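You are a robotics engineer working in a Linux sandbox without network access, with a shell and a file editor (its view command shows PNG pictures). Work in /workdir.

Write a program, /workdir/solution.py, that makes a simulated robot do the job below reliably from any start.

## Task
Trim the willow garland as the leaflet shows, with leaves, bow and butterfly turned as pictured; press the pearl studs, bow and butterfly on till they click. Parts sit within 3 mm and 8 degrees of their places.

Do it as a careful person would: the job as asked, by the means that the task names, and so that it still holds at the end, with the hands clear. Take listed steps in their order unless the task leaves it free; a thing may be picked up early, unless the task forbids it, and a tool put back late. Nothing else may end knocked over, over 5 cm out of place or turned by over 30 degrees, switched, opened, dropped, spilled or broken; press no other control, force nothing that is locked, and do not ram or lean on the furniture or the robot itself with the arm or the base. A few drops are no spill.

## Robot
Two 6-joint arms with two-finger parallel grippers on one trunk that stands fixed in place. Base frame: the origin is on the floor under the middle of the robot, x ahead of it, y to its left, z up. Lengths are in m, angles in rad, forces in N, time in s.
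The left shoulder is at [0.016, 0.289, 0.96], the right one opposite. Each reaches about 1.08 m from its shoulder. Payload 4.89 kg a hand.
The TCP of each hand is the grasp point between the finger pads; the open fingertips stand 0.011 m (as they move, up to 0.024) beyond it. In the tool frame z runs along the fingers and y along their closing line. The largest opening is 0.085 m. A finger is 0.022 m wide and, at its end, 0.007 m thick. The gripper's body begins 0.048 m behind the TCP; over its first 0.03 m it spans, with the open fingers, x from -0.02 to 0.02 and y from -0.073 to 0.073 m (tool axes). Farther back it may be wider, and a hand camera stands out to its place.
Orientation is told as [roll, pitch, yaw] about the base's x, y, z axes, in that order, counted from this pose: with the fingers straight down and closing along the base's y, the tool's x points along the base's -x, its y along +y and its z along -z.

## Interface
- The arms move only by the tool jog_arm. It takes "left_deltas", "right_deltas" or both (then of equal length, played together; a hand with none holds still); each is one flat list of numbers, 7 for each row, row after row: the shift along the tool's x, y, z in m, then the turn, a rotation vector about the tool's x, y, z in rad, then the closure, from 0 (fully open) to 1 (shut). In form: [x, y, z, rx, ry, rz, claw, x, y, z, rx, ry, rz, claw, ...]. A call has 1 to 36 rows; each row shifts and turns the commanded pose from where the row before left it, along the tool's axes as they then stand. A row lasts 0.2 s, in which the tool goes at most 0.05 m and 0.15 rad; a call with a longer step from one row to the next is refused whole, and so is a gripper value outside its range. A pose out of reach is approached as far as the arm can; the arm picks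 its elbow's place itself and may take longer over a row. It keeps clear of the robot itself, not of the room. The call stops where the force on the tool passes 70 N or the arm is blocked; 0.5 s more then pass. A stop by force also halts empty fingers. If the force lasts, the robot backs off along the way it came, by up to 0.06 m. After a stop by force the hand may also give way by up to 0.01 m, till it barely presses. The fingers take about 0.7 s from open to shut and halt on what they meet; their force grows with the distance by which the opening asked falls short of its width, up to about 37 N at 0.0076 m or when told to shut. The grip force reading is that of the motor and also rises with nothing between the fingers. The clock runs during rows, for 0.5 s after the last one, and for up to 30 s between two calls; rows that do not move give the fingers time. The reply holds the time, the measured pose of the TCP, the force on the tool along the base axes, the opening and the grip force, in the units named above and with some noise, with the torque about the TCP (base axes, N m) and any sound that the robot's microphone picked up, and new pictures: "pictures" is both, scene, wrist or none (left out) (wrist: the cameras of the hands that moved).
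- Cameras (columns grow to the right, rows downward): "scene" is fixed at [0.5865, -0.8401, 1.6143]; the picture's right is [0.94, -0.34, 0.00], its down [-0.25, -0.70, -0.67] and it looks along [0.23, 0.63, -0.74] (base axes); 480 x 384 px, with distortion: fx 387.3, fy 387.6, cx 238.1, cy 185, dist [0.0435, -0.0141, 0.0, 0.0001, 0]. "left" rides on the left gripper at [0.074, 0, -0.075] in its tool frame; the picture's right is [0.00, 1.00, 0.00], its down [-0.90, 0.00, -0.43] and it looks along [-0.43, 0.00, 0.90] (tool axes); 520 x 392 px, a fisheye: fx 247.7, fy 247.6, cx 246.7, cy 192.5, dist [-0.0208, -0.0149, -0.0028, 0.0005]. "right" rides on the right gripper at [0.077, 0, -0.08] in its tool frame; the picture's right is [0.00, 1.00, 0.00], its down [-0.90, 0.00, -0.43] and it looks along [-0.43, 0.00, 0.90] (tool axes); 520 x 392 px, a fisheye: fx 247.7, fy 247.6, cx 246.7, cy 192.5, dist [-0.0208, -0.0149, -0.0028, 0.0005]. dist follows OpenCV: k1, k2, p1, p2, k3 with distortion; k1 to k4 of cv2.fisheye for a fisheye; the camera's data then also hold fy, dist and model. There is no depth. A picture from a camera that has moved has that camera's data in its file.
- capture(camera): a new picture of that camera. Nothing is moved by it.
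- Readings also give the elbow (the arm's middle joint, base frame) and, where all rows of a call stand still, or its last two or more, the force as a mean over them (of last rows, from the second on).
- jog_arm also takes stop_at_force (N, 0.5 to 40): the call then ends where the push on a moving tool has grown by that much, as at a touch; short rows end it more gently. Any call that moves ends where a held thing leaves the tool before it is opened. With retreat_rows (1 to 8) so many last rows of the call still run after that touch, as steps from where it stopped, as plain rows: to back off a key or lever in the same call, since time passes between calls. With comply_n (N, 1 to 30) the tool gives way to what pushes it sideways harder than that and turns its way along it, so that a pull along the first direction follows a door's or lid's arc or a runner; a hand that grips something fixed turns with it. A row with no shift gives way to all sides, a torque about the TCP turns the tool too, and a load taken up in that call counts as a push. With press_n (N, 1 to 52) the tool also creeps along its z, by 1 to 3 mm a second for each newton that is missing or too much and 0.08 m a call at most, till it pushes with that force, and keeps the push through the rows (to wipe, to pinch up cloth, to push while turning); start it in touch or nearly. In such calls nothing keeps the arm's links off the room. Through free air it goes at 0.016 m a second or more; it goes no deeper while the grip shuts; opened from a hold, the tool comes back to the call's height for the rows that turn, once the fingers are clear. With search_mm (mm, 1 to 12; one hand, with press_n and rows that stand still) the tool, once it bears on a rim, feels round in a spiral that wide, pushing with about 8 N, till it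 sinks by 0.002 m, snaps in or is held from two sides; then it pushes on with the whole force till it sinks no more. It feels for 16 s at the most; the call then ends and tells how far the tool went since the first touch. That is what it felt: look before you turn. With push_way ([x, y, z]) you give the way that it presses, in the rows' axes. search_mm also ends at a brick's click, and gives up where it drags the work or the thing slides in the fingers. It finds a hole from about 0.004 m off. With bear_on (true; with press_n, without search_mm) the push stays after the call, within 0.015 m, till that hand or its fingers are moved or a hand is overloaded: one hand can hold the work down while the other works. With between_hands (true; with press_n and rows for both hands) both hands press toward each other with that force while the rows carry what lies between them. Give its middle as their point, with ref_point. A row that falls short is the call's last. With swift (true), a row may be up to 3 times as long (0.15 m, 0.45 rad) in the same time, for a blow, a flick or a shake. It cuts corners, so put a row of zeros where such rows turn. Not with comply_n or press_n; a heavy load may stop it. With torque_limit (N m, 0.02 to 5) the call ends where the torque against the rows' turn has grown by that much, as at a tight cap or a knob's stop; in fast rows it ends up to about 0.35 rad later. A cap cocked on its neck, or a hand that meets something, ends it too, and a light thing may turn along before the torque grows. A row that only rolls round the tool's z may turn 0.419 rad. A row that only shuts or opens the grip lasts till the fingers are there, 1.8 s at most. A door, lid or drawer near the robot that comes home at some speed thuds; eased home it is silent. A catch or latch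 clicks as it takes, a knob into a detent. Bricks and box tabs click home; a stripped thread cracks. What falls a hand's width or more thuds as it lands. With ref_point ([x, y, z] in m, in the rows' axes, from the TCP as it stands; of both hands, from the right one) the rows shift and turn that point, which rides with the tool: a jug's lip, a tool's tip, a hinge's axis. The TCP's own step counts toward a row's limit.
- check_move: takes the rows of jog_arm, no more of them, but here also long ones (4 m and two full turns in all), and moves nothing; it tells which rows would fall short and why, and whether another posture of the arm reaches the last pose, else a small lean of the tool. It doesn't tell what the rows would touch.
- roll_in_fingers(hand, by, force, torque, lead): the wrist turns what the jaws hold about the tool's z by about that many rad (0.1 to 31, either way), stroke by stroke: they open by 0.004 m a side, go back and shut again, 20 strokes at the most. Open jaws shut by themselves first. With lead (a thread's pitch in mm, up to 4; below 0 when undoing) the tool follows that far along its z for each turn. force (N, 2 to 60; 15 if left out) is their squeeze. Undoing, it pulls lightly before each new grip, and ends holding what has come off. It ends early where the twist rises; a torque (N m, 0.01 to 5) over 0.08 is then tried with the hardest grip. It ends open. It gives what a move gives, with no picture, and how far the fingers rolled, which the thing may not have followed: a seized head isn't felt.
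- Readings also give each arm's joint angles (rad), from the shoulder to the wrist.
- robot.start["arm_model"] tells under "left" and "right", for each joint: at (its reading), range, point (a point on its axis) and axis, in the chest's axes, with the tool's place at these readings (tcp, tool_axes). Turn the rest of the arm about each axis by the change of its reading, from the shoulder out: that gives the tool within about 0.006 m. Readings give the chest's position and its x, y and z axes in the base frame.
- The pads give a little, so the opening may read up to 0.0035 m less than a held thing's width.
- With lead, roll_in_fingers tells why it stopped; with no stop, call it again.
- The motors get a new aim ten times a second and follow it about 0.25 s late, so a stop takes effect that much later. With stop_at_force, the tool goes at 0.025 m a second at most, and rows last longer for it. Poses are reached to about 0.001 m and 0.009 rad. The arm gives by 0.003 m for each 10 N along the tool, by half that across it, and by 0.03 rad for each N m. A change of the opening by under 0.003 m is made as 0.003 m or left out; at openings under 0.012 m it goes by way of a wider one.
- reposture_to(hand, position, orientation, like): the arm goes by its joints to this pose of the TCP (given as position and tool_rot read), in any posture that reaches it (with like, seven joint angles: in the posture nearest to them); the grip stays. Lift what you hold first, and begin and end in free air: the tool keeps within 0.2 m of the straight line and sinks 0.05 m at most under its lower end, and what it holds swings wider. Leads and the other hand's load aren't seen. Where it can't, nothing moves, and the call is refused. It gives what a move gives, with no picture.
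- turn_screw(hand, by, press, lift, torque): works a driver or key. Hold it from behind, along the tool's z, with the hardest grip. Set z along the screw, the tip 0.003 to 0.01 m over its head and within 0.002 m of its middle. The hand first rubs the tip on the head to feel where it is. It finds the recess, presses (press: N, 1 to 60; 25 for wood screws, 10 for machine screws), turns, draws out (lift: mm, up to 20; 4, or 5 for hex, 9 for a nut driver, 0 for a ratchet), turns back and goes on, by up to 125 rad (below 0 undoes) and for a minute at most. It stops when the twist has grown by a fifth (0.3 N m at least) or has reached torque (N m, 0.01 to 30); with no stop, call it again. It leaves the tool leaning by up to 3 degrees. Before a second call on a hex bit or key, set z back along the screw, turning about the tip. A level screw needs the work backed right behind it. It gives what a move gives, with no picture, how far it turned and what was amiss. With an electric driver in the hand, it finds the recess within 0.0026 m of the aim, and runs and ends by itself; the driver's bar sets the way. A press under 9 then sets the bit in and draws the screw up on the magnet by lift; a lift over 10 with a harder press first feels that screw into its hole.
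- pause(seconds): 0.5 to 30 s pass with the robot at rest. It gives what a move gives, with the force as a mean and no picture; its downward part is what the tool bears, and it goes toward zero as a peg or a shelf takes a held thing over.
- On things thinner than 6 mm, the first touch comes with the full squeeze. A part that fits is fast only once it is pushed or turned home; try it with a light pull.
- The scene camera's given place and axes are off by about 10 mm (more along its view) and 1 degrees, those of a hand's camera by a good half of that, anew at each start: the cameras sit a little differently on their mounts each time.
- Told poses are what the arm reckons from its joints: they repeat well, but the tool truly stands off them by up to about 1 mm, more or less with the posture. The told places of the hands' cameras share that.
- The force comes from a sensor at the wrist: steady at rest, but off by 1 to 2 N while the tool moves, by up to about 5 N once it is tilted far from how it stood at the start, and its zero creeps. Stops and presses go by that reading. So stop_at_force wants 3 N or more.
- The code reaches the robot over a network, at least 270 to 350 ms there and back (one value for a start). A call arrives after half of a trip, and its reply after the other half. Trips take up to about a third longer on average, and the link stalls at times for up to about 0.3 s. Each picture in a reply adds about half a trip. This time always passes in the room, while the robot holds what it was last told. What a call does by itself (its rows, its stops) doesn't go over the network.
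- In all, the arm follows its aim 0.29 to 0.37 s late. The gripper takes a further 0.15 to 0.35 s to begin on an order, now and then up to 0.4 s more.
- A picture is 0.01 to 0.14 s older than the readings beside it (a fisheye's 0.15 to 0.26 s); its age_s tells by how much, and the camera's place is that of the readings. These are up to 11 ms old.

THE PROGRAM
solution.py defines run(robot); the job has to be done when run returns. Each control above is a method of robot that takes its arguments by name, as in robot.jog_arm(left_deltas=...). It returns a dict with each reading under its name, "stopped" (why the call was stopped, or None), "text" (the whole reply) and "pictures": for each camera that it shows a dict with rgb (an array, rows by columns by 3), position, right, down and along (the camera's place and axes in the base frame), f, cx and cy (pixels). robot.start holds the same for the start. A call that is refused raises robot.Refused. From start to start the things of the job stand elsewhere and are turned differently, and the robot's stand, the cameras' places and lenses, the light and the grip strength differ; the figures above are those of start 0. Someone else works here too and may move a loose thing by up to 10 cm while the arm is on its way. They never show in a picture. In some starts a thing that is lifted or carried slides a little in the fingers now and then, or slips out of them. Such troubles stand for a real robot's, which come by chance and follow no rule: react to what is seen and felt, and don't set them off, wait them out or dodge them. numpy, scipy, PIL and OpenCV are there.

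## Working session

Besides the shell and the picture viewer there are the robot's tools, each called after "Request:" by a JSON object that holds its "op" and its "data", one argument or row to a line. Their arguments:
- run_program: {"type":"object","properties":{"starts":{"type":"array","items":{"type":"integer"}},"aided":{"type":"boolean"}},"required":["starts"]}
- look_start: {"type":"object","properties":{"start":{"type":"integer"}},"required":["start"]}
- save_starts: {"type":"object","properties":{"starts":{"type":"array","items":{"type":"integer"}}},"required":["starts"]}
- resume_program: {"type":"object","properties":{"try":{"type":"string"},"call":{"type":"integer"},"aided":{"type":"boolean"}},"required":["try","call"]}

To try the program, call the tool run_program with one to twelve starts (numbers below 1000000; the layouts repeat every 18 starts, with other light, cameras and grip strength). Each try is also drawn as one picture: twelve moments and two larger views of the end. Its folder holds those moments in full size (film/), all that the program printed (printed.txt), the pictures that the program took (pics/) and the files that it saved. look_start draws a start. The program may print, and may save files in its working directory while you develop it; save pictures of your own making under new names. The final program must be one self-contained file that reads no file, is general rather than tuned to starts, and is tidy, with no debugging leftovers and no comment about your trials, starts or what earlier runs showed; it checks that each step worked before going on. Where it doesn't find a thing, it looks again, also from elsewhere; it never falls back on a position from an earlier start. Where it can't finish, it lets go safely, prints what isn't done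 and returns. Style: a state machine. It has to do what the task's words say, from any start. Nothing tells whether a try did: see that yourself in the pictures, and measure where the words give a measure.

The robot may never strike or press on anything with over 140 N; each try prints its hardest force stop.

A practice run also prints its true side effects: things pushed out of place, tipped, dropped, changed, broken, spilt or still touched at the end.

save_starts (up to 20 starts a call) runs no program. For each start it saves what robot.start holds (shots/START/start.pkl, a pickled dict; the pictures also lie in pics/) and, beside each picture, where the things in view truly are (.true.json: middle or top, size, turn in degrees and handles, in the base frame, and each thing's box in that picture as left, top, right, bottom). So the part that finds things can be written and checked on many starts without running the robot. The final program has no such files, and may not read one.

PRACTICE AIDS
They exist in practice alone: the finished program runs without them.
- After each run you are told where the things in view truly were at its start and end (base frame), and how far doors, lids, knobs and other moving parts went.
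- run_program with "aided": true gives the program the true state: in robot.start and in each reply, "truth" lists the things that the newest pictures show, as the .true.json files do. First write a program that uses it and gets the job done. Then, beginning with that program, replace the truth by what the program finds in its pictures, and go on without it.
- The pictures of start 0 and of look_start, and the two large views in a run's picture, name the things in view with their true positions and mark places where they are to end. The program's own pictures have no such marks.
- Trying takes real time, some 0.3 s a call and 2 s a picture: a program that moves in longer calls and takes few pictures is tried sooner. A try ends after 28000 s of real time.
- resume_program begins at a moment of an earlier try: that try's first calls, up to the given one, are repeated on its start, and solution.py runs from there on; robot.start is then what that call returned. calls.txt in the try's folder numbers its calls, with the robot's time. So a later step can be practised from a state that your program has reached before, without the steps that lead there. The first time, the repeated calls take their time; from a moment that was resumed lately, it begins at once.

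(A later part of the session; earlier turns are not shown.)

Request:
{"op": "run_program", "data": {
  "starts": [36,37,39,40,41,42,43,44,46,47,50,52]
}}

```text
start 36: the program ran to its end; ended at 807 s after 299 calls; force stops 0; side effects: none; picture: runs/010_start36/film.png
truly, at the start (base frame, m): willow ring middle [0.794, -0.095, 0.772], turned -77.0 degrees; leaf pair middle [0.618, 0.02, 0.745], turned 44.0 degrees; leaf pair middle [0.585, 0.12, 0.745], turned 104.0 degrees; leaf pair middle [0.712, -0.31, 0.745], turned -56.0 degrees; leaf pair middle [0.738, -0.478, 0.745], turned -58.0 degrees; lace frill middle [0.666, 0.257, 0.745], turned -70.0 degrees; lace frill middle [0.955, -0.534, 0.745], turned 158.0 degrees; pink wooden flower middle [0.694, 0.079, 0.745], turned -66.0 degrees; pink wooden flower middle [0.957, -0.293, 0.745], turned 172.0 degrees; yellow wooden flower middle [0.772, -0.139, 0.745], turned -70.0 degrees; yellow wooden flower middle [0.817, 0.12, 0.745], turned 4.0 degrees; purple wooden flower middle [0.847, -0.43, 0.745], turned -43.0 degrees; purple wooden flower middle [0.829, 0.296, 0.745], turned -104.0 degrees; pearl stud middle [0.858, 0.164, 0.749], turned 45.0 degrees; pearl stud middle [1.008, -0.257, 0.749], turned 34.0 degrees; pearl stud middle [0.785, -0.564, 0.749], turned -147.0 degrees
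truly, at the end (base frame, m): willow ring middle [0.793, -0.095, 0.772], turned -77.0 degrees; leaf pair middle [0.849, -0.006, 0.779], turned 58.0 degrees; leaf pair middle [0.704, -0.04, 0.779], turned 148.0 degrees; leaf pair middle [0.883, -0.15, 0.779], turned -32.0 degrees; leaf pair middle [0.737, -0.184, 0.779], turned 58.0 degrees; lace frill middle [0.77, 0.008, 0.779], turned -97.0 degrees; lace frill middle [0.817, -0.197, 0.779], turned -177.0 degrees; pink wooden flower middle [0.704, -0.039, 0.79], turned -92.0 degrees; pink wooden flower middle [0.738, -0.184, 0.79], turned 178.0 degrees; yellow wooden flower middle [0.817, -0.197, 0.79], turned 163.0 degrees; yellow wooden flower middle [0.769, 0.008, 0.79], turned -17.0 degrees; purple wooden flower middle [0.882, -0.15, 0.79], turned -32.0 degrees; purple wooden flower middle [0.849, -0.006, 0.79], turned -122.0 degrees; pearl stud middle [0.769, 0.008, 0.804], turned 39.0 degrees; pearl stud middle [0.883, -0.15, 0.804], turned 30.0 degrees; pearl stud middle [0.817, -0.197, 0.804], turned -124.0 degrees
Setback: the lace frill slipped out
The garland is trimmed.

start 37: the program ran to its end; ended at 840 s after 326 calls; force stops 0; side effects: none; picture: runs/010_start37/film.png
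truly, at the start (base frame, m): willow ring middle [0.808, -0.019, 0.772], turned -84.0 degrees; leaf pair middle [0.626, 0.134, 0.745], turned -72.0 degrees; leaf pair middle [0.603, 0.279, 0.745], turned -83.0 degrees; leaf pair middle [0.691, -0.24, 0.745], turned -66.0 degrees; leaf pair middle [0.718, -0.365, 0.745], turned -73.0 degrees; lace frill middle [0.685, 0.368, 0.745], turned 32.0 degrees; lace frill middle [0.764, -0.491, 0.745], turned -82.0 degrees; pink wooden flower middle [0.702, 0.158, 0.745], turned -62.0 degrees; pink wooden flower middle [0.79, -0.318, 0.745], turned 11.0 degrees; yellow wooden flower middle [0.779, -0.179, 0.745], turned -48.0 degrees; yellow wooden flower middle [0.759, 0.286, 0.745], turned -175.0 degrees; purple wooden flower middle [0.938, -0.231, 0.745], turned -25.0 degrees; purple wooden flower middle [0.665, 0.221, 0.745], turned -17.0 degrees; pearl stud middle [0.812, 0.357, 0.749], turned 13.0 degrees; pearl stud middle [0.919, -0.338, 0.749], turned 164.0 degrees; pearl stud middle [0.846, -0.28, 0.749], turned 140.0 degrees
truly, at the end (base frame, m): willow ring middle [0.809, -0.017, 0.772], turned -86.0 degrees; leaf pair middle [0.73, 0.052, 0.779], turned -41.0 degrees; leaf pair middle [0.877, 0.062, 0.779], turned -131.0 degrees; leaf pair middle [0.741, -0.097, 0.779], turned 50.0 degrees; leaf pair middle [0.888, -0.085, 0.779], turned -41.0 degrees; lace frill middle [0.801, 0.087, 0.779], turned 13.0 degrees; lace frill middle [0.817, -0.121, 0.779], turned -46.0 degrees; pink wooden flower middle [0.73, 0.051, 0.79], turned -101.0 degrees; pink wooden flower middle [0.741, -0.097, 0.79], turned -11.0 degrees; yellow wooden flower middle [0.816, -0.121, 0.79], turned -85.0 degrees; yellow wooden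 flower middle [0.802, 0.087, 0.79], turned 154.0 degrees; purple wooden flower middle [0.888, -0.086, 0.79], turned 21.0 degrees; purple wooden flower middle [0.877, 0.062, 0.79], turned -11.0 degrees; pearl stud middle [0.729, 0.051, 0.804], turned -18.0 degrees; pearl stud middle [0.817, -0.122, 0.804], turned 178.0 degrees; pearl stud middle [0.74, -0.097, 0.804], turned 160.0 degrees
Setback: the fingers did not come down round the leaf pair
Setback: the leaf pair is not where it was
The garland is trimmed.

start 39: the program ran to its end; ended at 813 s after 299 calls; force stops 0; side effects: none; picture: runs/010_start39/film.png
truly, at the start (base frame, m): willow ring middle [0.805, -0.037, 0.772], turned -76.0 degrees; leaf pair middle [0.716, 0.201, 0.745], turned -63.0 degrees; leaf pair middle [0.561, 0.232, 0.745], turned 100.0 degrees; leaf pair middle [0.695, -0.247, 0.745], turned -84.0 degrees; leaf pair middle [0.718, -0.365, 0.745], turned -73.0 degrees; lace frill middle [0.672, 0.337, 0.745], turned 146.0 degrees; lace frill middle [0.827, -0.41, 0.745], turned 132.0 degrees; pink wooden flower middle [0.694, 0.15, 0.745], turned -66.0 degrees; pink wooden flower middle [0.783, -0.306, 0.745], turned 12.0 degrees; yellow wooden flower middle [1.023, -0.3, 0.745], turned -46.0 degrees; yellow wooden flower middle [0.887, 0.313, 0.745], turned -67.0 degrees; purple wooden flower middle [0.954, -0.23, 0.745], turned -5.0 degrees; purple wooden flower middle [0.777, 0.272, 0.745], turned 37.0 degrees; pearl stud middle [0.926, 0.402, 0.749], turned -146.0 degrees; pearl stud middle [0.984, -0.447, 0.749], turned 40.0 degrees; pearl stud middle [0.878, -0.48, 0.749], turned -127.0 degrees
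truly, at the end (base frame, m): willow ring middle [0.807, -0.036, 0.772], turned -75.0 degrees; leaf pair middle [0.86, 0.054, 0.779], turned 60.0 degrees; leaf pair middle [0.716, 0.017, 0.779], turned 150.0 degrees; leaf pair middle [0.898, -0.089, 0.779], turned -30.0 degrees; leaf pair middle [0.755, -0.127, 0.779], turned 60.0 degrees; lace frill middle [0.781, 0.065, 0.779], turned 125.0 degrees; lace frill middle [0.834, -0.138, 0.779], turned 145.0 degrees; pink wooden flower middle [0.717, 0.017, 0.79], turned -90.0 degrees; pink wooden flower middle [0.755, -0.127, 0.79], turned 0.0 degrees; yellow wooden flower middle [0.834, -0.138, 0.79], turned 45.0 degrees; yellow wooden flower middle [0.781, 0.065, 0.79], turned -75.0 degrees; purple wooden flower middle [0.898, -0.089, 0.79], turned 30.0 degrees; purple wooden flower middle [0.86, 0.055, 0.79], turned 60.0 degrees; pearl stud middle [0.781, 0.065, 0.804], turned -172.0 degrees; pearl stud middle [0.898, -0.089, 0.804], turned 61.0 degrees; pearl stud middle [0.834, -0.138, 0.804], turned -101.0 degrees
The garland is trimmed.

start 40: the program ran to its end; ended at 784 s after 299 calls; force stops 0; side effects: none; picture: runs/010_start40/film.png
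truly, at the start (base frame, m): willow ring middle [0.794, -0.095, 0.772], turned -79.0 degrees; leaf pair middle [0.614, 0.071, 0.745], turned -81.0 degrees; leaf pair middle [0.583, 0.181, 0.745], turned -156.0 degrees; leaf pair middle [0.728, -0.339, 0.745], turned -66.0 degrees; leaf pair middle [0.737, -0.563, 0.745], turned 136.0 degrees; lace frill middle [0.701, 0.258, 0.745], turned -64.0 degrees; lace frill middle [0.79, -0.452, 0.745], turned -82.0 degrees; pink wooden flower middle [0.694, 0.079, 0.745], turned -66.0 degrees; pink wooden flower middle [0.931, -0.301, 0.745], turned 118.0 degrees; yellow wooden flower middle [0.792, -0.278, 0.745], turned -64.0 degrees; yellow wooden flower middle [0.905, 0.335, 0.745], turned -117.0 degrees; purple wooden flower middle [1.045, -0.405, 0.745], turned -63.0 degrees; purple wooden flower middle [0.726, 0.14, 0.745], turned -51.0 degrees; pearl stud middle [0.824, 0.263, 0.749], turned 120.0 degrees; pearl stud middle [0.955, -0.437, 0.749], turned 100.0 degrees; pearl stud middle [1.014, -0.309, 0.749], turned -161.0 degrees
truly, at the end (base frame, m): willow ring middle [0.796, -0.095, 0.772], turned -78.0 degrees; leaf pair middle [0.853, -0.007, 0.779], turned -123.0 degrees; leaf pair middle [0.708, -0.037, 0.779], turned 147.0 degrees; leaf pair middle [0.883, -0.152, 0.779], turned -33.0 degrees; leaf pair middle [0.738, -0.183, 0.779], turned -123.0 degrees; lace frill middle [0.774, 0.008, 0.779], turned -78.0 degrees; lace frill middle [0.816, -0.198, 0.779], turned -56.0 degrees; pink wooden flower middle [0.707, -0.037, 0.79], turned -93.0 degrees; pink wooden flower middle [0.738, -0.182, 0.79], turned 117.0 degrees; yellow wooden flower middle [0.817, -0.197, 0.79], turned -138.0 degrees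; yellow wooden flower middle [0.774, 0.008, 0.79], turned -138.0 degrees; purple wooden flower middle [0.883, -0.152, 0.79], turned 147.0 degrees; purple wooden flower middle [0.853, -0.007, 0.79], turned -63.0 degrees; pearl stud middle [0.853, -0.007, 0.804], turned 96.0 degrees; pearl stud middle [0.817, -0.198, 0.804], turned 121.0 degrees; pearl stud middle [0.883, -0.153, 0.804], turned -154.0 degrees
Setback: the fingers did not come down round the purple flower
Setback: the purple flower is not where it was
The garland is trimmed.

start 41: the program ran to its end; ended at 816 s after 301 calls; force stops 0; side effects: none; picture: runs/010_start41/film.png
truly, at the start (base frame, m): willow ring middle [0.794, -0.113, 0.772], turned -88.0 degrees; leaf pair middle [0.62, 0.057, 0.745], turned -80.0 degrees; leaf pair middle [0.646, 0.281, 0.745], turned -60.0 degrees; leaf pair middle [0.906, -0.518, 0.745], turned 171.0 degrees; leaf pair middle [0.745, -0.482, 0.745], turned 2.0 degrees; lace frill middle [0.924, 0.227, 0.745], turned -146.0 degrees; lace frill middle [1.005, -0.477, 0.745], turned 154.0 degrees; pink wooden flower middle [0.694, 0.079, 0.745], turned -66.0 degrees; pink wooden flower middle [0.807, -0.556, 0.745], turned 153.0 degrees; yellow wooden flower middle [0.66, -0.305, 0.745], turned 112.0 degrees; yellow wooden flower middle [0.795, 0.065, 0.745], turned -25.0 degrees; purple wooden flower middle [0.844, -0.374, 0.745], turned 138.0 degrees; purple wooden flower middle [0.621, 0.199, 0.745], turned 48.0 degrees; pearl stud middle [0.569, 0.278, 0.749], turned -77.0 degrees; pearl stud middle [0.998, -0.276, 0.749], turned -151.0 degrees; pearl stud middle [0.918, -0.326, 0.749], turned 59.0 degrees
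truly, at the end (base frame, m): willow ring middle [0.795, -0.113, 0.772], turned -87.0 degrees; leaf pair middle [0.717, -0.043, 0.779], turned -42.0 degrees; leaf pair middle [0.865, -0.035, 0.779], turned -132.0 degrees; leaf pair middle [0.872, -0.183, 0.779], turned 138.0 degrees; leaf pair middle [0.724, -0.191, 0.779], turned 48.0 degrees; lace frill middle [0.789, -0.008, 0.779], turned -167.0 degrees; lace frill middle [0.8, -0.218, 0.779], turned 154.0 degrees; pink wooden flower middle [0.717, -0.042, 0.79], turned -103.0 degrees; pink wooden flower middle [0.725, -0.191, 0.79], turned 168.0 degrees; yellow wooden flower middle [0.8, -0.218, 0.79], turned 153.0 degrees; yellow wooden flower middle [0.789, -0.008, 0.79], turned 33.0 degrees; purple wooden flower middle [0.873, -0.183, 0.79], turned 138.0 degrees; purple wooden flower middle [0.865, -0.035, 0.79], turned -12.0 degrees; pearl stud middle [0.789, -0.008, 0.804], turned -93.0 degrees; pearl stud middle [0.873, -0.183, 0.804], turned -143.0 degrees; pearl stud middle [0.8, -0.218, 0.804], turned 63.0 degrees
Setback: the purple flower slipped out
The garland is trimmed.

start 42: the program ran to its end; ended at 793 s after 290 calls; force stops 0; side effects: none; picture: runs/010_start42/film.png
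truly, at the start (base frame, m): willow ring middle [0.804, -0.02, 0.772], turned -90.0 degrees; leaf pair middle [0.868, 0.247, 0.745], turned 47.0 degrees; leaf pair middle [0.598, 0.226, 0.745], turned -84.0 degrees; leaf pair middle [0.689, -0.294, 0.745], turned 108.0 degrees; leaf pair middle [0.741, -0.368, 0.745], turned 54.0 degrees; lace frill middle [0.671, 0.331, 0.745], turned -79.0 degrees; lace frill middle [1.028, -0.393, 0.745], turned -137.0 degrees; pink wooden flower middle [0.816, 0.373, 0.745], turned 92.0 degrees; pink wooden flower middle [0.859, -0.309, 0.745], turned -36.0 degrees; yellow wooden flower middle [0.76, -0.217, 0.745], turned -55.0 degrees; yellow wooden flower middle [0.796, 0.146, 0.745], turned -17.0 degrees; purple wooden flower middle [0.96, -0.282, 0.745], turned -20.0 degrees; purple wooden flower middle [0.673, 0.171, 0.745], turned 167.0 degrees; pearl stud middle [0.594, 0.379, 0.749], turned -151.0 degrees; pearl stud middle [0.761, -0.475, 0.749], turned 69.0 degrees; pearl stud middle [0.956, -0.151, 0.749], turned -112.0 degrees
truly, at the end (base frame, m): willow ring middle [0.804, -0.02, 0.772], turned -89.0 degrees; leaf pair middle [0.877, 0.056, 0.779], turned 46.0 degrees; leaf pair middle [0.728, 0.052, 0.779], turned -41.0 degrees; leaf pair middle [0.731, -0.097, 0.779], turned -133.0 degrees; leaf pair middle [0.88, -0.093, 0.779], turned -46.0 degrees; lace frill middle [0.802, 0.085, 0.779], turned -87.0 degrees; lace frill middle [0.806, -0.125, 0.779], turned -130.0 degrees; pink wooden flower middle [0.728, 0.052, 0.79], turned 17.0 degrees; pink wooden flower middle [0.731, -0.097, 0.79], turned -72.0 degrees; yellow wooden flower middle [0.806, -0.125, 0.79], turned -91.0 degrees; yellow wooden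 flower middle [0.801, 0.084, 0.79], turned 32.0 degrees; purple wooden flower middle [0.879, -0.093, 0.79], turned 13.0 degrees; purple wooden flower middle [0.876, 0.055, 0.79], turned 166.0 degrees; pearl stud middle [0.801, 0.085, 0.804], turned 180.0 degrees; pearl stud middle [0.731, -0.096, 0.804], turned 106.0 degrees; pearl stud middle [0.88, -0.093, 0.804], turned -105.0 degrees
The garland is trimmed.

start 43: the program ran to its end; ended at 975 s after 342 calls; force stops 0; side effects: none; picture: runs/010_start43/film.png
truly, at the start (base frame, m): willow ring middle [0.794, -0.024, 0.772], turned -79.0 degrees; leaf pair middle [0.626, 0.136, 0.745], turned -68.0 degrees; leaf pair middle [0.596, 0.263, 0.745], turned -84.0 degrees; leaf pair middle [0.695, -0.247, 0.745], turned -84.0 degrees; leaf pair middle [0.905, -0.422, 0.745], turned -141.0 degrees; lace frill middle [0.743, 0.415, 0.745], turned 106.0 degrees; lace frill middle [0.771, -0.436, 0.745], turned -68.0 degrees; pink wooden flower middle [0.673, 0.187, 0.745], turned -79.0 degrees; pink wooden flower middle [0.829, -0.318, 0.745], turned 15.0 degrees; yellow wooden flower middle [0.969, -0.229, 0.745], turned -23.0 degrees; yellow wooden flower middle [0.875, 0.197, 0.745], turned -131.0 degrees; purple wooden flower middle [0.809, -0.169, 0.745], turned -43.0 degrees; purple wooden flower middle [0.925, 0.305, 0.745], turned 142.0 degrees; pearl stud middle [0.92, 0.228, 0.749], turned -131.0 degrees; pearl stud middle [1.002, -0.294, 0.749], turned -112.0 degrees; pearl stud middle [0.929, -0.279, 0.749], turned 143.0 degrees
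truly, at the end (base frame, m): willow ring middle [0.792, -0.023, 0.772], turned -77.0 degrees; leaf pair middle [0.848, 0.066, 0.779], turned 58.0 degrees; leaf pair middle [0.703, 0.034, 0.779], turned 148.0 degrees; leaf pair middle [0.736, -0.111, 0.779], turned 58.0 degrees; leaf pair middle [0.881, -0.079, 0.779], turned 148.0 degrees; lace frill middle [0.769, 0.08, 0.779], turned 84.0 degrees; lace frill middle [0.815, -0.125, 0.779], turned -37.0 degrees; pink wooden flower middle [0.704, 0.034, 0.79], turned -93.0 degrees; pink wooden flower middle [0.736, -0.111, 0.79], turned -2.0 degrees; yellow wooden flower middle [0.815, -0.125, 0.79], turned -17.0 degrees; yellow wooden flower middle [0.769, 0.08, 0.79], turned -137.0 degrees; purple wooden flower middle [0.88, -0.079, 0.79], turned -92.0 degrees; purple wooden flower middle [0.848, 0.066, 0.79], turned 117.0 degrees; pearl stud middle [0.848, 0.066, 0.804], turned -144.0 degrees; pearl stud middle [0.881, -0.079, 0.804], turned -95.0 degrees; pearl stud middle [0.815, -0.125, 0.804], turned 156.0 degrees
Setback: the pearl stud slipped out
Setback: the fingers did not close on the pearl stud
Setback: the fingers did not close on the pearl stud
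Setback: the pearl stud does not sit on its seat
Setback: no pearl stud was found within reach
Setback: no pearl stud was found within reach
Giving up: no pearl stud was found within reach
Not done: pearl stud on seat 2, butterfly on seat 0, bow on seat 4

start 44: the program ran to its end; ended at 839 s after 299 calls; force stops 0; side effects: none; picture: runs/010_start44/film.png
truly, at the start (base frame, m): willow ring middle [0.801, -0.024, 0.772], turned -81.0 degrees; leaf pair middle [0.63, 0.373, 0.745], turned 48.0 degrees; leaf pair middle [0.59, 0.274, 0.745], turned -80.0 degrees; leaf pair middle [0.695, -0.247, 0.745], turned -84.0 degrees; leaf pair middle [0.736, -0.379, 0.745], turned -85.0 degrees; lace frill middle [0.703, 0.321, 0.745], turned -68.0 degrees; lace frill middle [0.785, -0.497, 0.745], turned 50.0 degrees; pink wooden flower middle [0.667, 0.131, 0.745], turned -80.0 degrees; pink wooden flower middle [0.809, -0.338, 0.745], turned 46.0 degrees; yellow wooden flower middle [1.065, -0.369, 0.745], turned 122.0 degrees; yellow wooden flower middle [0.932, 0.306, 0.745], turned 88.0 degrees; purple wooden flower middle [0.921, -0.228, 0.745], turned 155.0 degrees; purple wooden flower middle [0.683, 0.234, 0.745], turned -32.0 degrees; pearl stud middle [0.898, 0.246, 0.749], turned -76.0 degrees; pearl stud middle [0.722, -0.456, 0.749], turned -10.0 degrees; pearl stud middle [0.88, -0.444, 0.749], turned -43.0 degrees
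truly, at the end (base frame, m): willow ring middle [0.805, -0.024, 0.772], turned -80.0 degrees; leaf pair middle [0.865, 0.061, 0.779], turned 57.0 degrees; leaf pair middle [0.719, 0.035, 0.779], turned -34.0 degrees; leaf pair middle [0.744, -0.11, 0.779], turned 55.0 degrees; leaf pair middle [0.891, -0.085, 0.779], turned -36.0 degrees; lace frill middle [0.786, 0.079, 0.779], turned -78.0 degrees; lace frill middle [0.823, -0.127, 0.779], turned 79.0 degrees; pink wooden flower middle [0.719, 0.035, 0.79], turned -96.0 degrees; pink wooden flower middle [0.744, -0.11, 0.79], turned 55.0 degrees; yellow wooden flower middle [0.823, -0.127, 0.79], turned -81.0 degrees; yellow wooden flower middle [0.786, 0.079, 0.79], turned 42.0 degrees; purple wooden flower middle [0.891, -0.085, 0.79], turned -154.0 degrees; purple wooden flower middle [0.865, 0.061, 0.79], turned -6.0 degrees; pearl stud middle [0.865, 0.061, 0.804], turned -90.0 degrees; pearl stud middle [0.744, -0.11, 0.804], turned 16.0 degrees; pearl stud middle [0.823, -0.128, 0.804], turned -22.0 degrees
The garland is trimmed.

start 46: the program ran to its end; ended at 766 s after 292 calls; force stops 0; side effects: none; picture: runs/010_start46/film.png
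truly, at the start (base frame, m): willow ring middle [0.794, -0.024, 0.772], turned -79.0 degrees; leaf pair middle [0.746, 0.248, 0.745], turned -1.0 degrees; leaf pair middle [0.596, 0.263, 0.745], turned -84.0 degrees; leaf pair middle [0.67, -0.225, 0.745], turned -142.0 degrees; leaf pair middle [0.715, -0.411, 0.745], turned -124.0 degrees; lace frill middle [0.678, 0.329, 0.745], turned -115.0 degrees; lace frill middle [0.824, -0.477, 0.745], turned -180.0 degrees; pink wooden flower middle [0.698, 0.161, 0.745], turned -77.0 degrees; pink wooden flower middle [0.736, -0.29, 0.745], turned 122.0 degrees; yellow wooden flower middle [1.043, -0.321, 0.745], turned 154.0 degrees; yellow wooden flower middle [0.805, 0.31, 0.745], turned -44.0 degrees; purple wooden flower middle [0.865, -0.304, 0.745], turned -13.0 degrees; purple wooden flower middle [0.603, 0.382, 0.745], turned -131.0 degrees; pearl stud middle [0.904, 0.25, 0.749], turned -52.0 degrees; pearl stud middle [1.017, -0.392, 0.749], turned 89.0 degrees; pearl stud middle [0.919, -0.196, 0.749], turned -179.0 degrees
truly, at the end (base frame, m): willow ring middle [0.795, -0.024, 0.772], turned -79.0 degrees; leaf pair middle [0.854, 0.063, 0.779], turned 56.0 degrees; leaf pair middle [0.708, 0.035, 0.779], turned 145.0 degrees; leaf pair middle [0.736, -0.11, 0.779], turned -124.0 degrees; leaf pair middle [0.881, -0.083, 0.779], turned 146.0 degrees; lace frill middle [0.776, 0.079, 0.779], turned -135.0 degrees; lace frill middle [0.814, -0.127, 0.779], turned -159.0 degrees; pink wooden flower middle [0.708, 0.035, 0.79], turned -94.0 degrees; pink wooden flower middle [0.736, -0.111, 0.79], turned 116.0 degrees; yellow wooden flower middle [0.814, -0.127, 0.79], turned -79.0 degrees; yellow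 wooden flower middle [0.776, 0.079, 0.79], turned -80.0 degrees; purple wooden flower middle [0.882, -0.083, 0.79], turned 26.0 degrees; purple wooden flower middle [0.855, 0.063, 0.79], turned -124.0 degrees; pearl stud middle [0.854, 0.063, 0.804], turned -67.0 degrees; pearl stud middle [0.815, -0.127, 0.804], turned 100.0 degrees; pearl stud middle [0.882, -0.083, 0.804], turned -174.0 degrees
The garland is trimmed.

start 47: the program ran to its end; ended at 531 s after 172 calls; force stops 0; side effects: none; picture: runs/010_start47/film.png
truly, at the start (base frame, m): willow ring middle [0.83, -0.059, 0.772], turned -79.0 degrees; leaf pair middle [0.663, 0.149, 0.745], turned 36.0 degrees; leaf pair middle [0.631, 0.228, 0.745], turned -84.0 degrees; leaf pair middle [0.707, -0.283, 0.745], turned -138.0 degrees; leaf pair middle [0.79, -0.431, 0.745], turned -52.0 degrees; lace frill middle [1.013, 0.323, 0.745], turned -40.0 degrees; lace frill middle [0.96, -0.473, 0.745], turned 15.0 degrees; pink wooden flower middle [0.709, 0.097, 0.745], turned -63.0 degrees; pink wooden flower middle [1.057, -0.283, 0.745], turned 43.0 degrees; yellow wooden flower middle [0.775, -0.519, 0.745], turned 62.0 degrees; yellow wooden flower middle [0.734, 0.392, 0.745], turned -150.0 degrees; purple wooden flower middle [0.949, -0.289, 0.745], turned -68.0 degrees; purple wooden flower middle [0.712, 0.29, 0.745], turned 104.0 degrees; pearl stud middle [0.916, 0.224, 0.749], turned 172.0 degrees; pearl stud middle [0.9, -0.349, 0.749], turned -25.0 degrees; pearl stud middle [0.728, -0.333, 0.749], turned -141.0 degrees
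truly, at the end (base frame, m): willow ring middle [0.829, -0.059, 0.772], turned -79.0 degrees; leaf pair middle [0.887, 0.028, 0.779], turned 56.0 degrees; leaf pair middle [0.741, 0.0, 0.779], turned -34.0 degrees; leaf pair middle [0.77, -0.146, 0.779], turned -124.0 degrees; leaf pair middle [0.915, -0.117, 0.779], turned -34.0 degrees; lace frill middle [0.808, 0.044, 0.779], turned -59.0 degrees; lace frill middle [0.848, -0.162, 0.779], turned 41.0 degrees; pink wooden flower middle [0.742, 0.0, 0.79], turned -34.0 degrees; pink wooden flower middle [1.057, -0.283, 0.745], turned 43.0 degrees; yellow wooden flower middle [0.848, -0.162, 0.79], turned 41.0 degrees; yellow wooden flower middle [0.809, 0.044, 0.79], turned 161.0 degrees; purple wooden flower middle [0.915, -0.118, 0.79], turned -34.0 degrees; purple wooden flower middle [0.887, 0.028, 0.79], turned 116.0 degrees; pearl stud middle [0.916, 0.224, 0.749], turned 172.0 degrees; pearl stud middle [0.9, -0.349, 0.749], turned -25.0 degrees; pearl stud middle [0.728, -0.333, 0.749], turned -141.0 degrees
Setback: no pink flower was found within reach
Setback: no pink flower was found within reach
Setback: no pink flower was found within reach
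Giving up: no pink flower was found within reach
Not done: pink flower on seat 5, pearl stud on seat 1, pearl stud on seat 2, pearl stud on seat 3, pearl stud on seat 5, pearl stud on seat 6, pearl stud on seat 7, butterfly on seat 0, bow on seat 4

start 50: the program ran to its end; ended at 544 s after 173 calls; force stops 0; side effects: none; picture: runs/010_start50/film.png
truly, at the start (base frame, m): willow ring middle [0.799, -0.017, 0.772], turned -83.0 degrees; leaf pair middle [0.619, 0.146, 0.745], turned -73.0 degrees; leaf pair middle [0.603, 0.326, 0.745], turned 111.0 degrees; leaf pair middle [0.703, -0.253, 0.745], turned -79.0 degrees; leaf pair middle [0.684, -0.357, 0.745], turned 110.0 degrees; lace frill middle [0.95, 0.448, 0.745], turned -70.0 degrees; lace frill middle [0.771, -0.461, 0.745], turned 151.0 degrees; pink wooden flower middle [0.927, 0.252, 0.745], turned -156.0 degrees; pink wooden flower middle [0.794, -0.331, 0.745], turned 22.0 degrees; yellow wooden flower middle [0.967, -0.321, 0.745], turned -97.0 degrees; yellow wooden flower middle [0.718, 0.321, 0.745], turned 124.0 degrees; purple wooden flower middle [0.873, -0.283, 0.745], turned 128.0 degrees; purple wooden flower middle [0.687, 0.245, 0.745], turned -128.0 degrees; pearl stud middle [0.569, 0.207, 0.749], turned -137.0 degrees; pearl stud middle [0.961, -0.405, 0.749], turned -82.0 degrees; pearl stud middle [0.856, -0.385, 0.749], turned -74.0 degrees
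truly, at the end (base frame, m): willow ring middle [0.8, -0.015, 0.772], turned -82.0 degrees; leaf pair middle [0.716, 0.049, 0.779], turned -37.0 degrees; leaf pair middle [0.863, 0.068, 0.779], turned -128.0 degrees; leaf pair middle [0.883, -0.079, 0.779], turned -39.0 degrees; leaf pair middle [0.736, -0.098, 0.779], turned -126.0 degrees; lace frill middle [0.786, 0.089, 0.779], turned -91.0 degrees; lace frill middle [0.813, -0.119, 0.779], turned 178.0 degrees; pink wooden flower middle [0.927, 0.252, 0.745], turned -156.0 degrees; pink wooden flower middle [0.794, -0.331, 0.745], turned 22.0 degrees; yellow wooden flower middle [0.967, -0.321, 0.745], turned -97.0 degrees; yellow wooden flower middle [0.718, 0.321, 0.745], turned 124.0 degrees; purple wooden flower middle [0.873, -0.283, 0.745], turned 128.0 degrees; purple wooden flower middle [0.687, 0.245, 0.745], turned -128.0 degrees; pearl stud middle [0.569, 0.207, 0.749], turned -137.0 degrees; pearl stud middle [0.961, -0.405, 0.749], turned -82.0 degrees; pearl stud middle [0.856, -0.385, 0.749], turned -74.0 degrees
Setback: the lace frill does not sit on its seat
Setback: no lace frill was found within reach
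Setback: no lace frill was found within reach
Setback: no lace frill was found within reach
Giving up: no lace frill was found within reach
Not done: lace frill on seat 2, purple flower on seat 1, yellow flower on seat 2, pink flower on seat 3, pink flower on seat 5, yellow flower on seat 6, purple flower on seat 7, pearl stud on seat 1, pearl stud on seat 2, pearl stud on seat 3, pearl stud on seat 5, pearl stud on seat 6, pearl stud on seat 7, butterfly on seat 0, bow on seat 4

start 52: the program ran to its end; ended at 867 s after 309 calls; force stops 0; side effects: none; picture: runs/010_start52/film.png
truly, at the start (base frame, m): willow ring middle [0.794, -0.024, 0.772], turned -79.0 degrees; leaf pair middle [0.639, 0.145, 0.745], turned -8.0 degrees; leaf pair middle [0.591, 0.243, 0.745], turned 64.0 degrees; leaf pair middle [0.694, -0.275, 0.745], turned -59.0 degrees; leaf pair middle [1.05, -0.397, 0.745], turned 174.0 degrees; lace frill middle [0.63, 0.356, 0.745], turned 118.0 degrees; lace frill middle [0.781, -0.348, 0.745], turned -102.0 degrees; pink wooden flower middle [0.76, 0.426, 0.745], turned 18.0 degrees; pink wooden flower middle [0.884, -0.386, 0.745], turned 42.0 degrees; yellow wooden flower middle [0.799, -0.217, 0.745], turned -33.0 degrees; yellow wooden flower middle [0.703, 0.206, 0.745], turned 24.0 degrees; purple wooden flower middle [0.952, -0.183, 0.745], turned -146.0 degrees; purple wooden flower middle [0.872, 0.369, 0.745], turned 122.0 degrees; pearl stud middle [0.862, 0.282, 0.749], turned 90.0 degrees; pearl stud middle [0.93, -0.316, 0.749], turned -75.0 degrees; pearl stud middle [0.936, -0.419, 0.749], turned 11.0 degrees
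truly, at the end (base frame, m): willow ring middle [0.793, -0.027, 0.772], turned -79.0 degrees; leaf pair middle [0.851, 0.06, 0.779], turned 56.0 degrees; leaf pair middle [0.706, 0.031, 0.779], turned -34.0 degrees; leaf pair middle [0.735, -0.114, 0.779], turned 57.0 degrees; leaf pair middle [0.88, -0.086, 0.779], turned 146.0 degrees; lace frill middle [0.773, 0.075, 0.779], turned 101.0 degrees; lace frill middle [0.813, -0.13, 0.779], turned -78.0 degrees; pink wooden flower middle [0.706, 0.031, 0.79], turned -34.0 degrees; pink wooden flower middle [0.735, -0.114, 0.79], turned 57.0 degrees; yellow wooden flower middle [0.813, -0.13, 0.79], turned -78.0 degrees; yellow wooden flower middle [0.773, 0.075, 0.79], turned 41.0 degrees; purple wooden flower middle [0.88, -0.086, 0.79], turned -94.0 degrees; purple wooden flower middle [0.851, 0.06, 0.79], turned 117.0 degrees; pearl stud middle [0.773, 0.076, 0.804], turned 72.0 degrees; pearl stud middle [0.88, -0.086, 0.804], turned -54.0 degrees; pearl stud middle [0.813, -0.13, 0.804], turned 32.0 degrees
Setback: the fingers did not come down round the purple flower
Setback: the purple flower is not where it was
Setback: the butterfly is not where it was
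Setback: the butterfly is not where it was
Setback: the butterfly is not where it was
Setback: the butterfly is not where it was
Setback: the butterfly is not where it was
Setback: the butterfly is not where it was
Setback: the butterfly is not where it was
Setback: the butterfly is not where it was
Setback: the butterfly is not where it was
Giving up: the butterfly is not where it was
Not done: butterfly on seat 0, bow on seat 4
```

```bash
cd /workdir; ls; wc -l src/*.py; ls runs | tail -20
```

```text
dev
pics
runs
shots
solution.py
src
start0
trace.txt
v
  217 src/a_geom.py
  258 src/b_fit.py
  106 src/c_things.py
  185 src/d_arm.py
  285 src/e_see.py
  202 src/f_plan.py
  401 src/g_job.py
 1654 total
007_start6
007_start7
007_start8
007_start9
008_start20
008_start25
009_start20
009_start25
010_start36
010_start37
010_start39
010_start40
010_start41
010_start42
010_start43
010_start44
010_start46
010_start47
010_start50
010_start52
```

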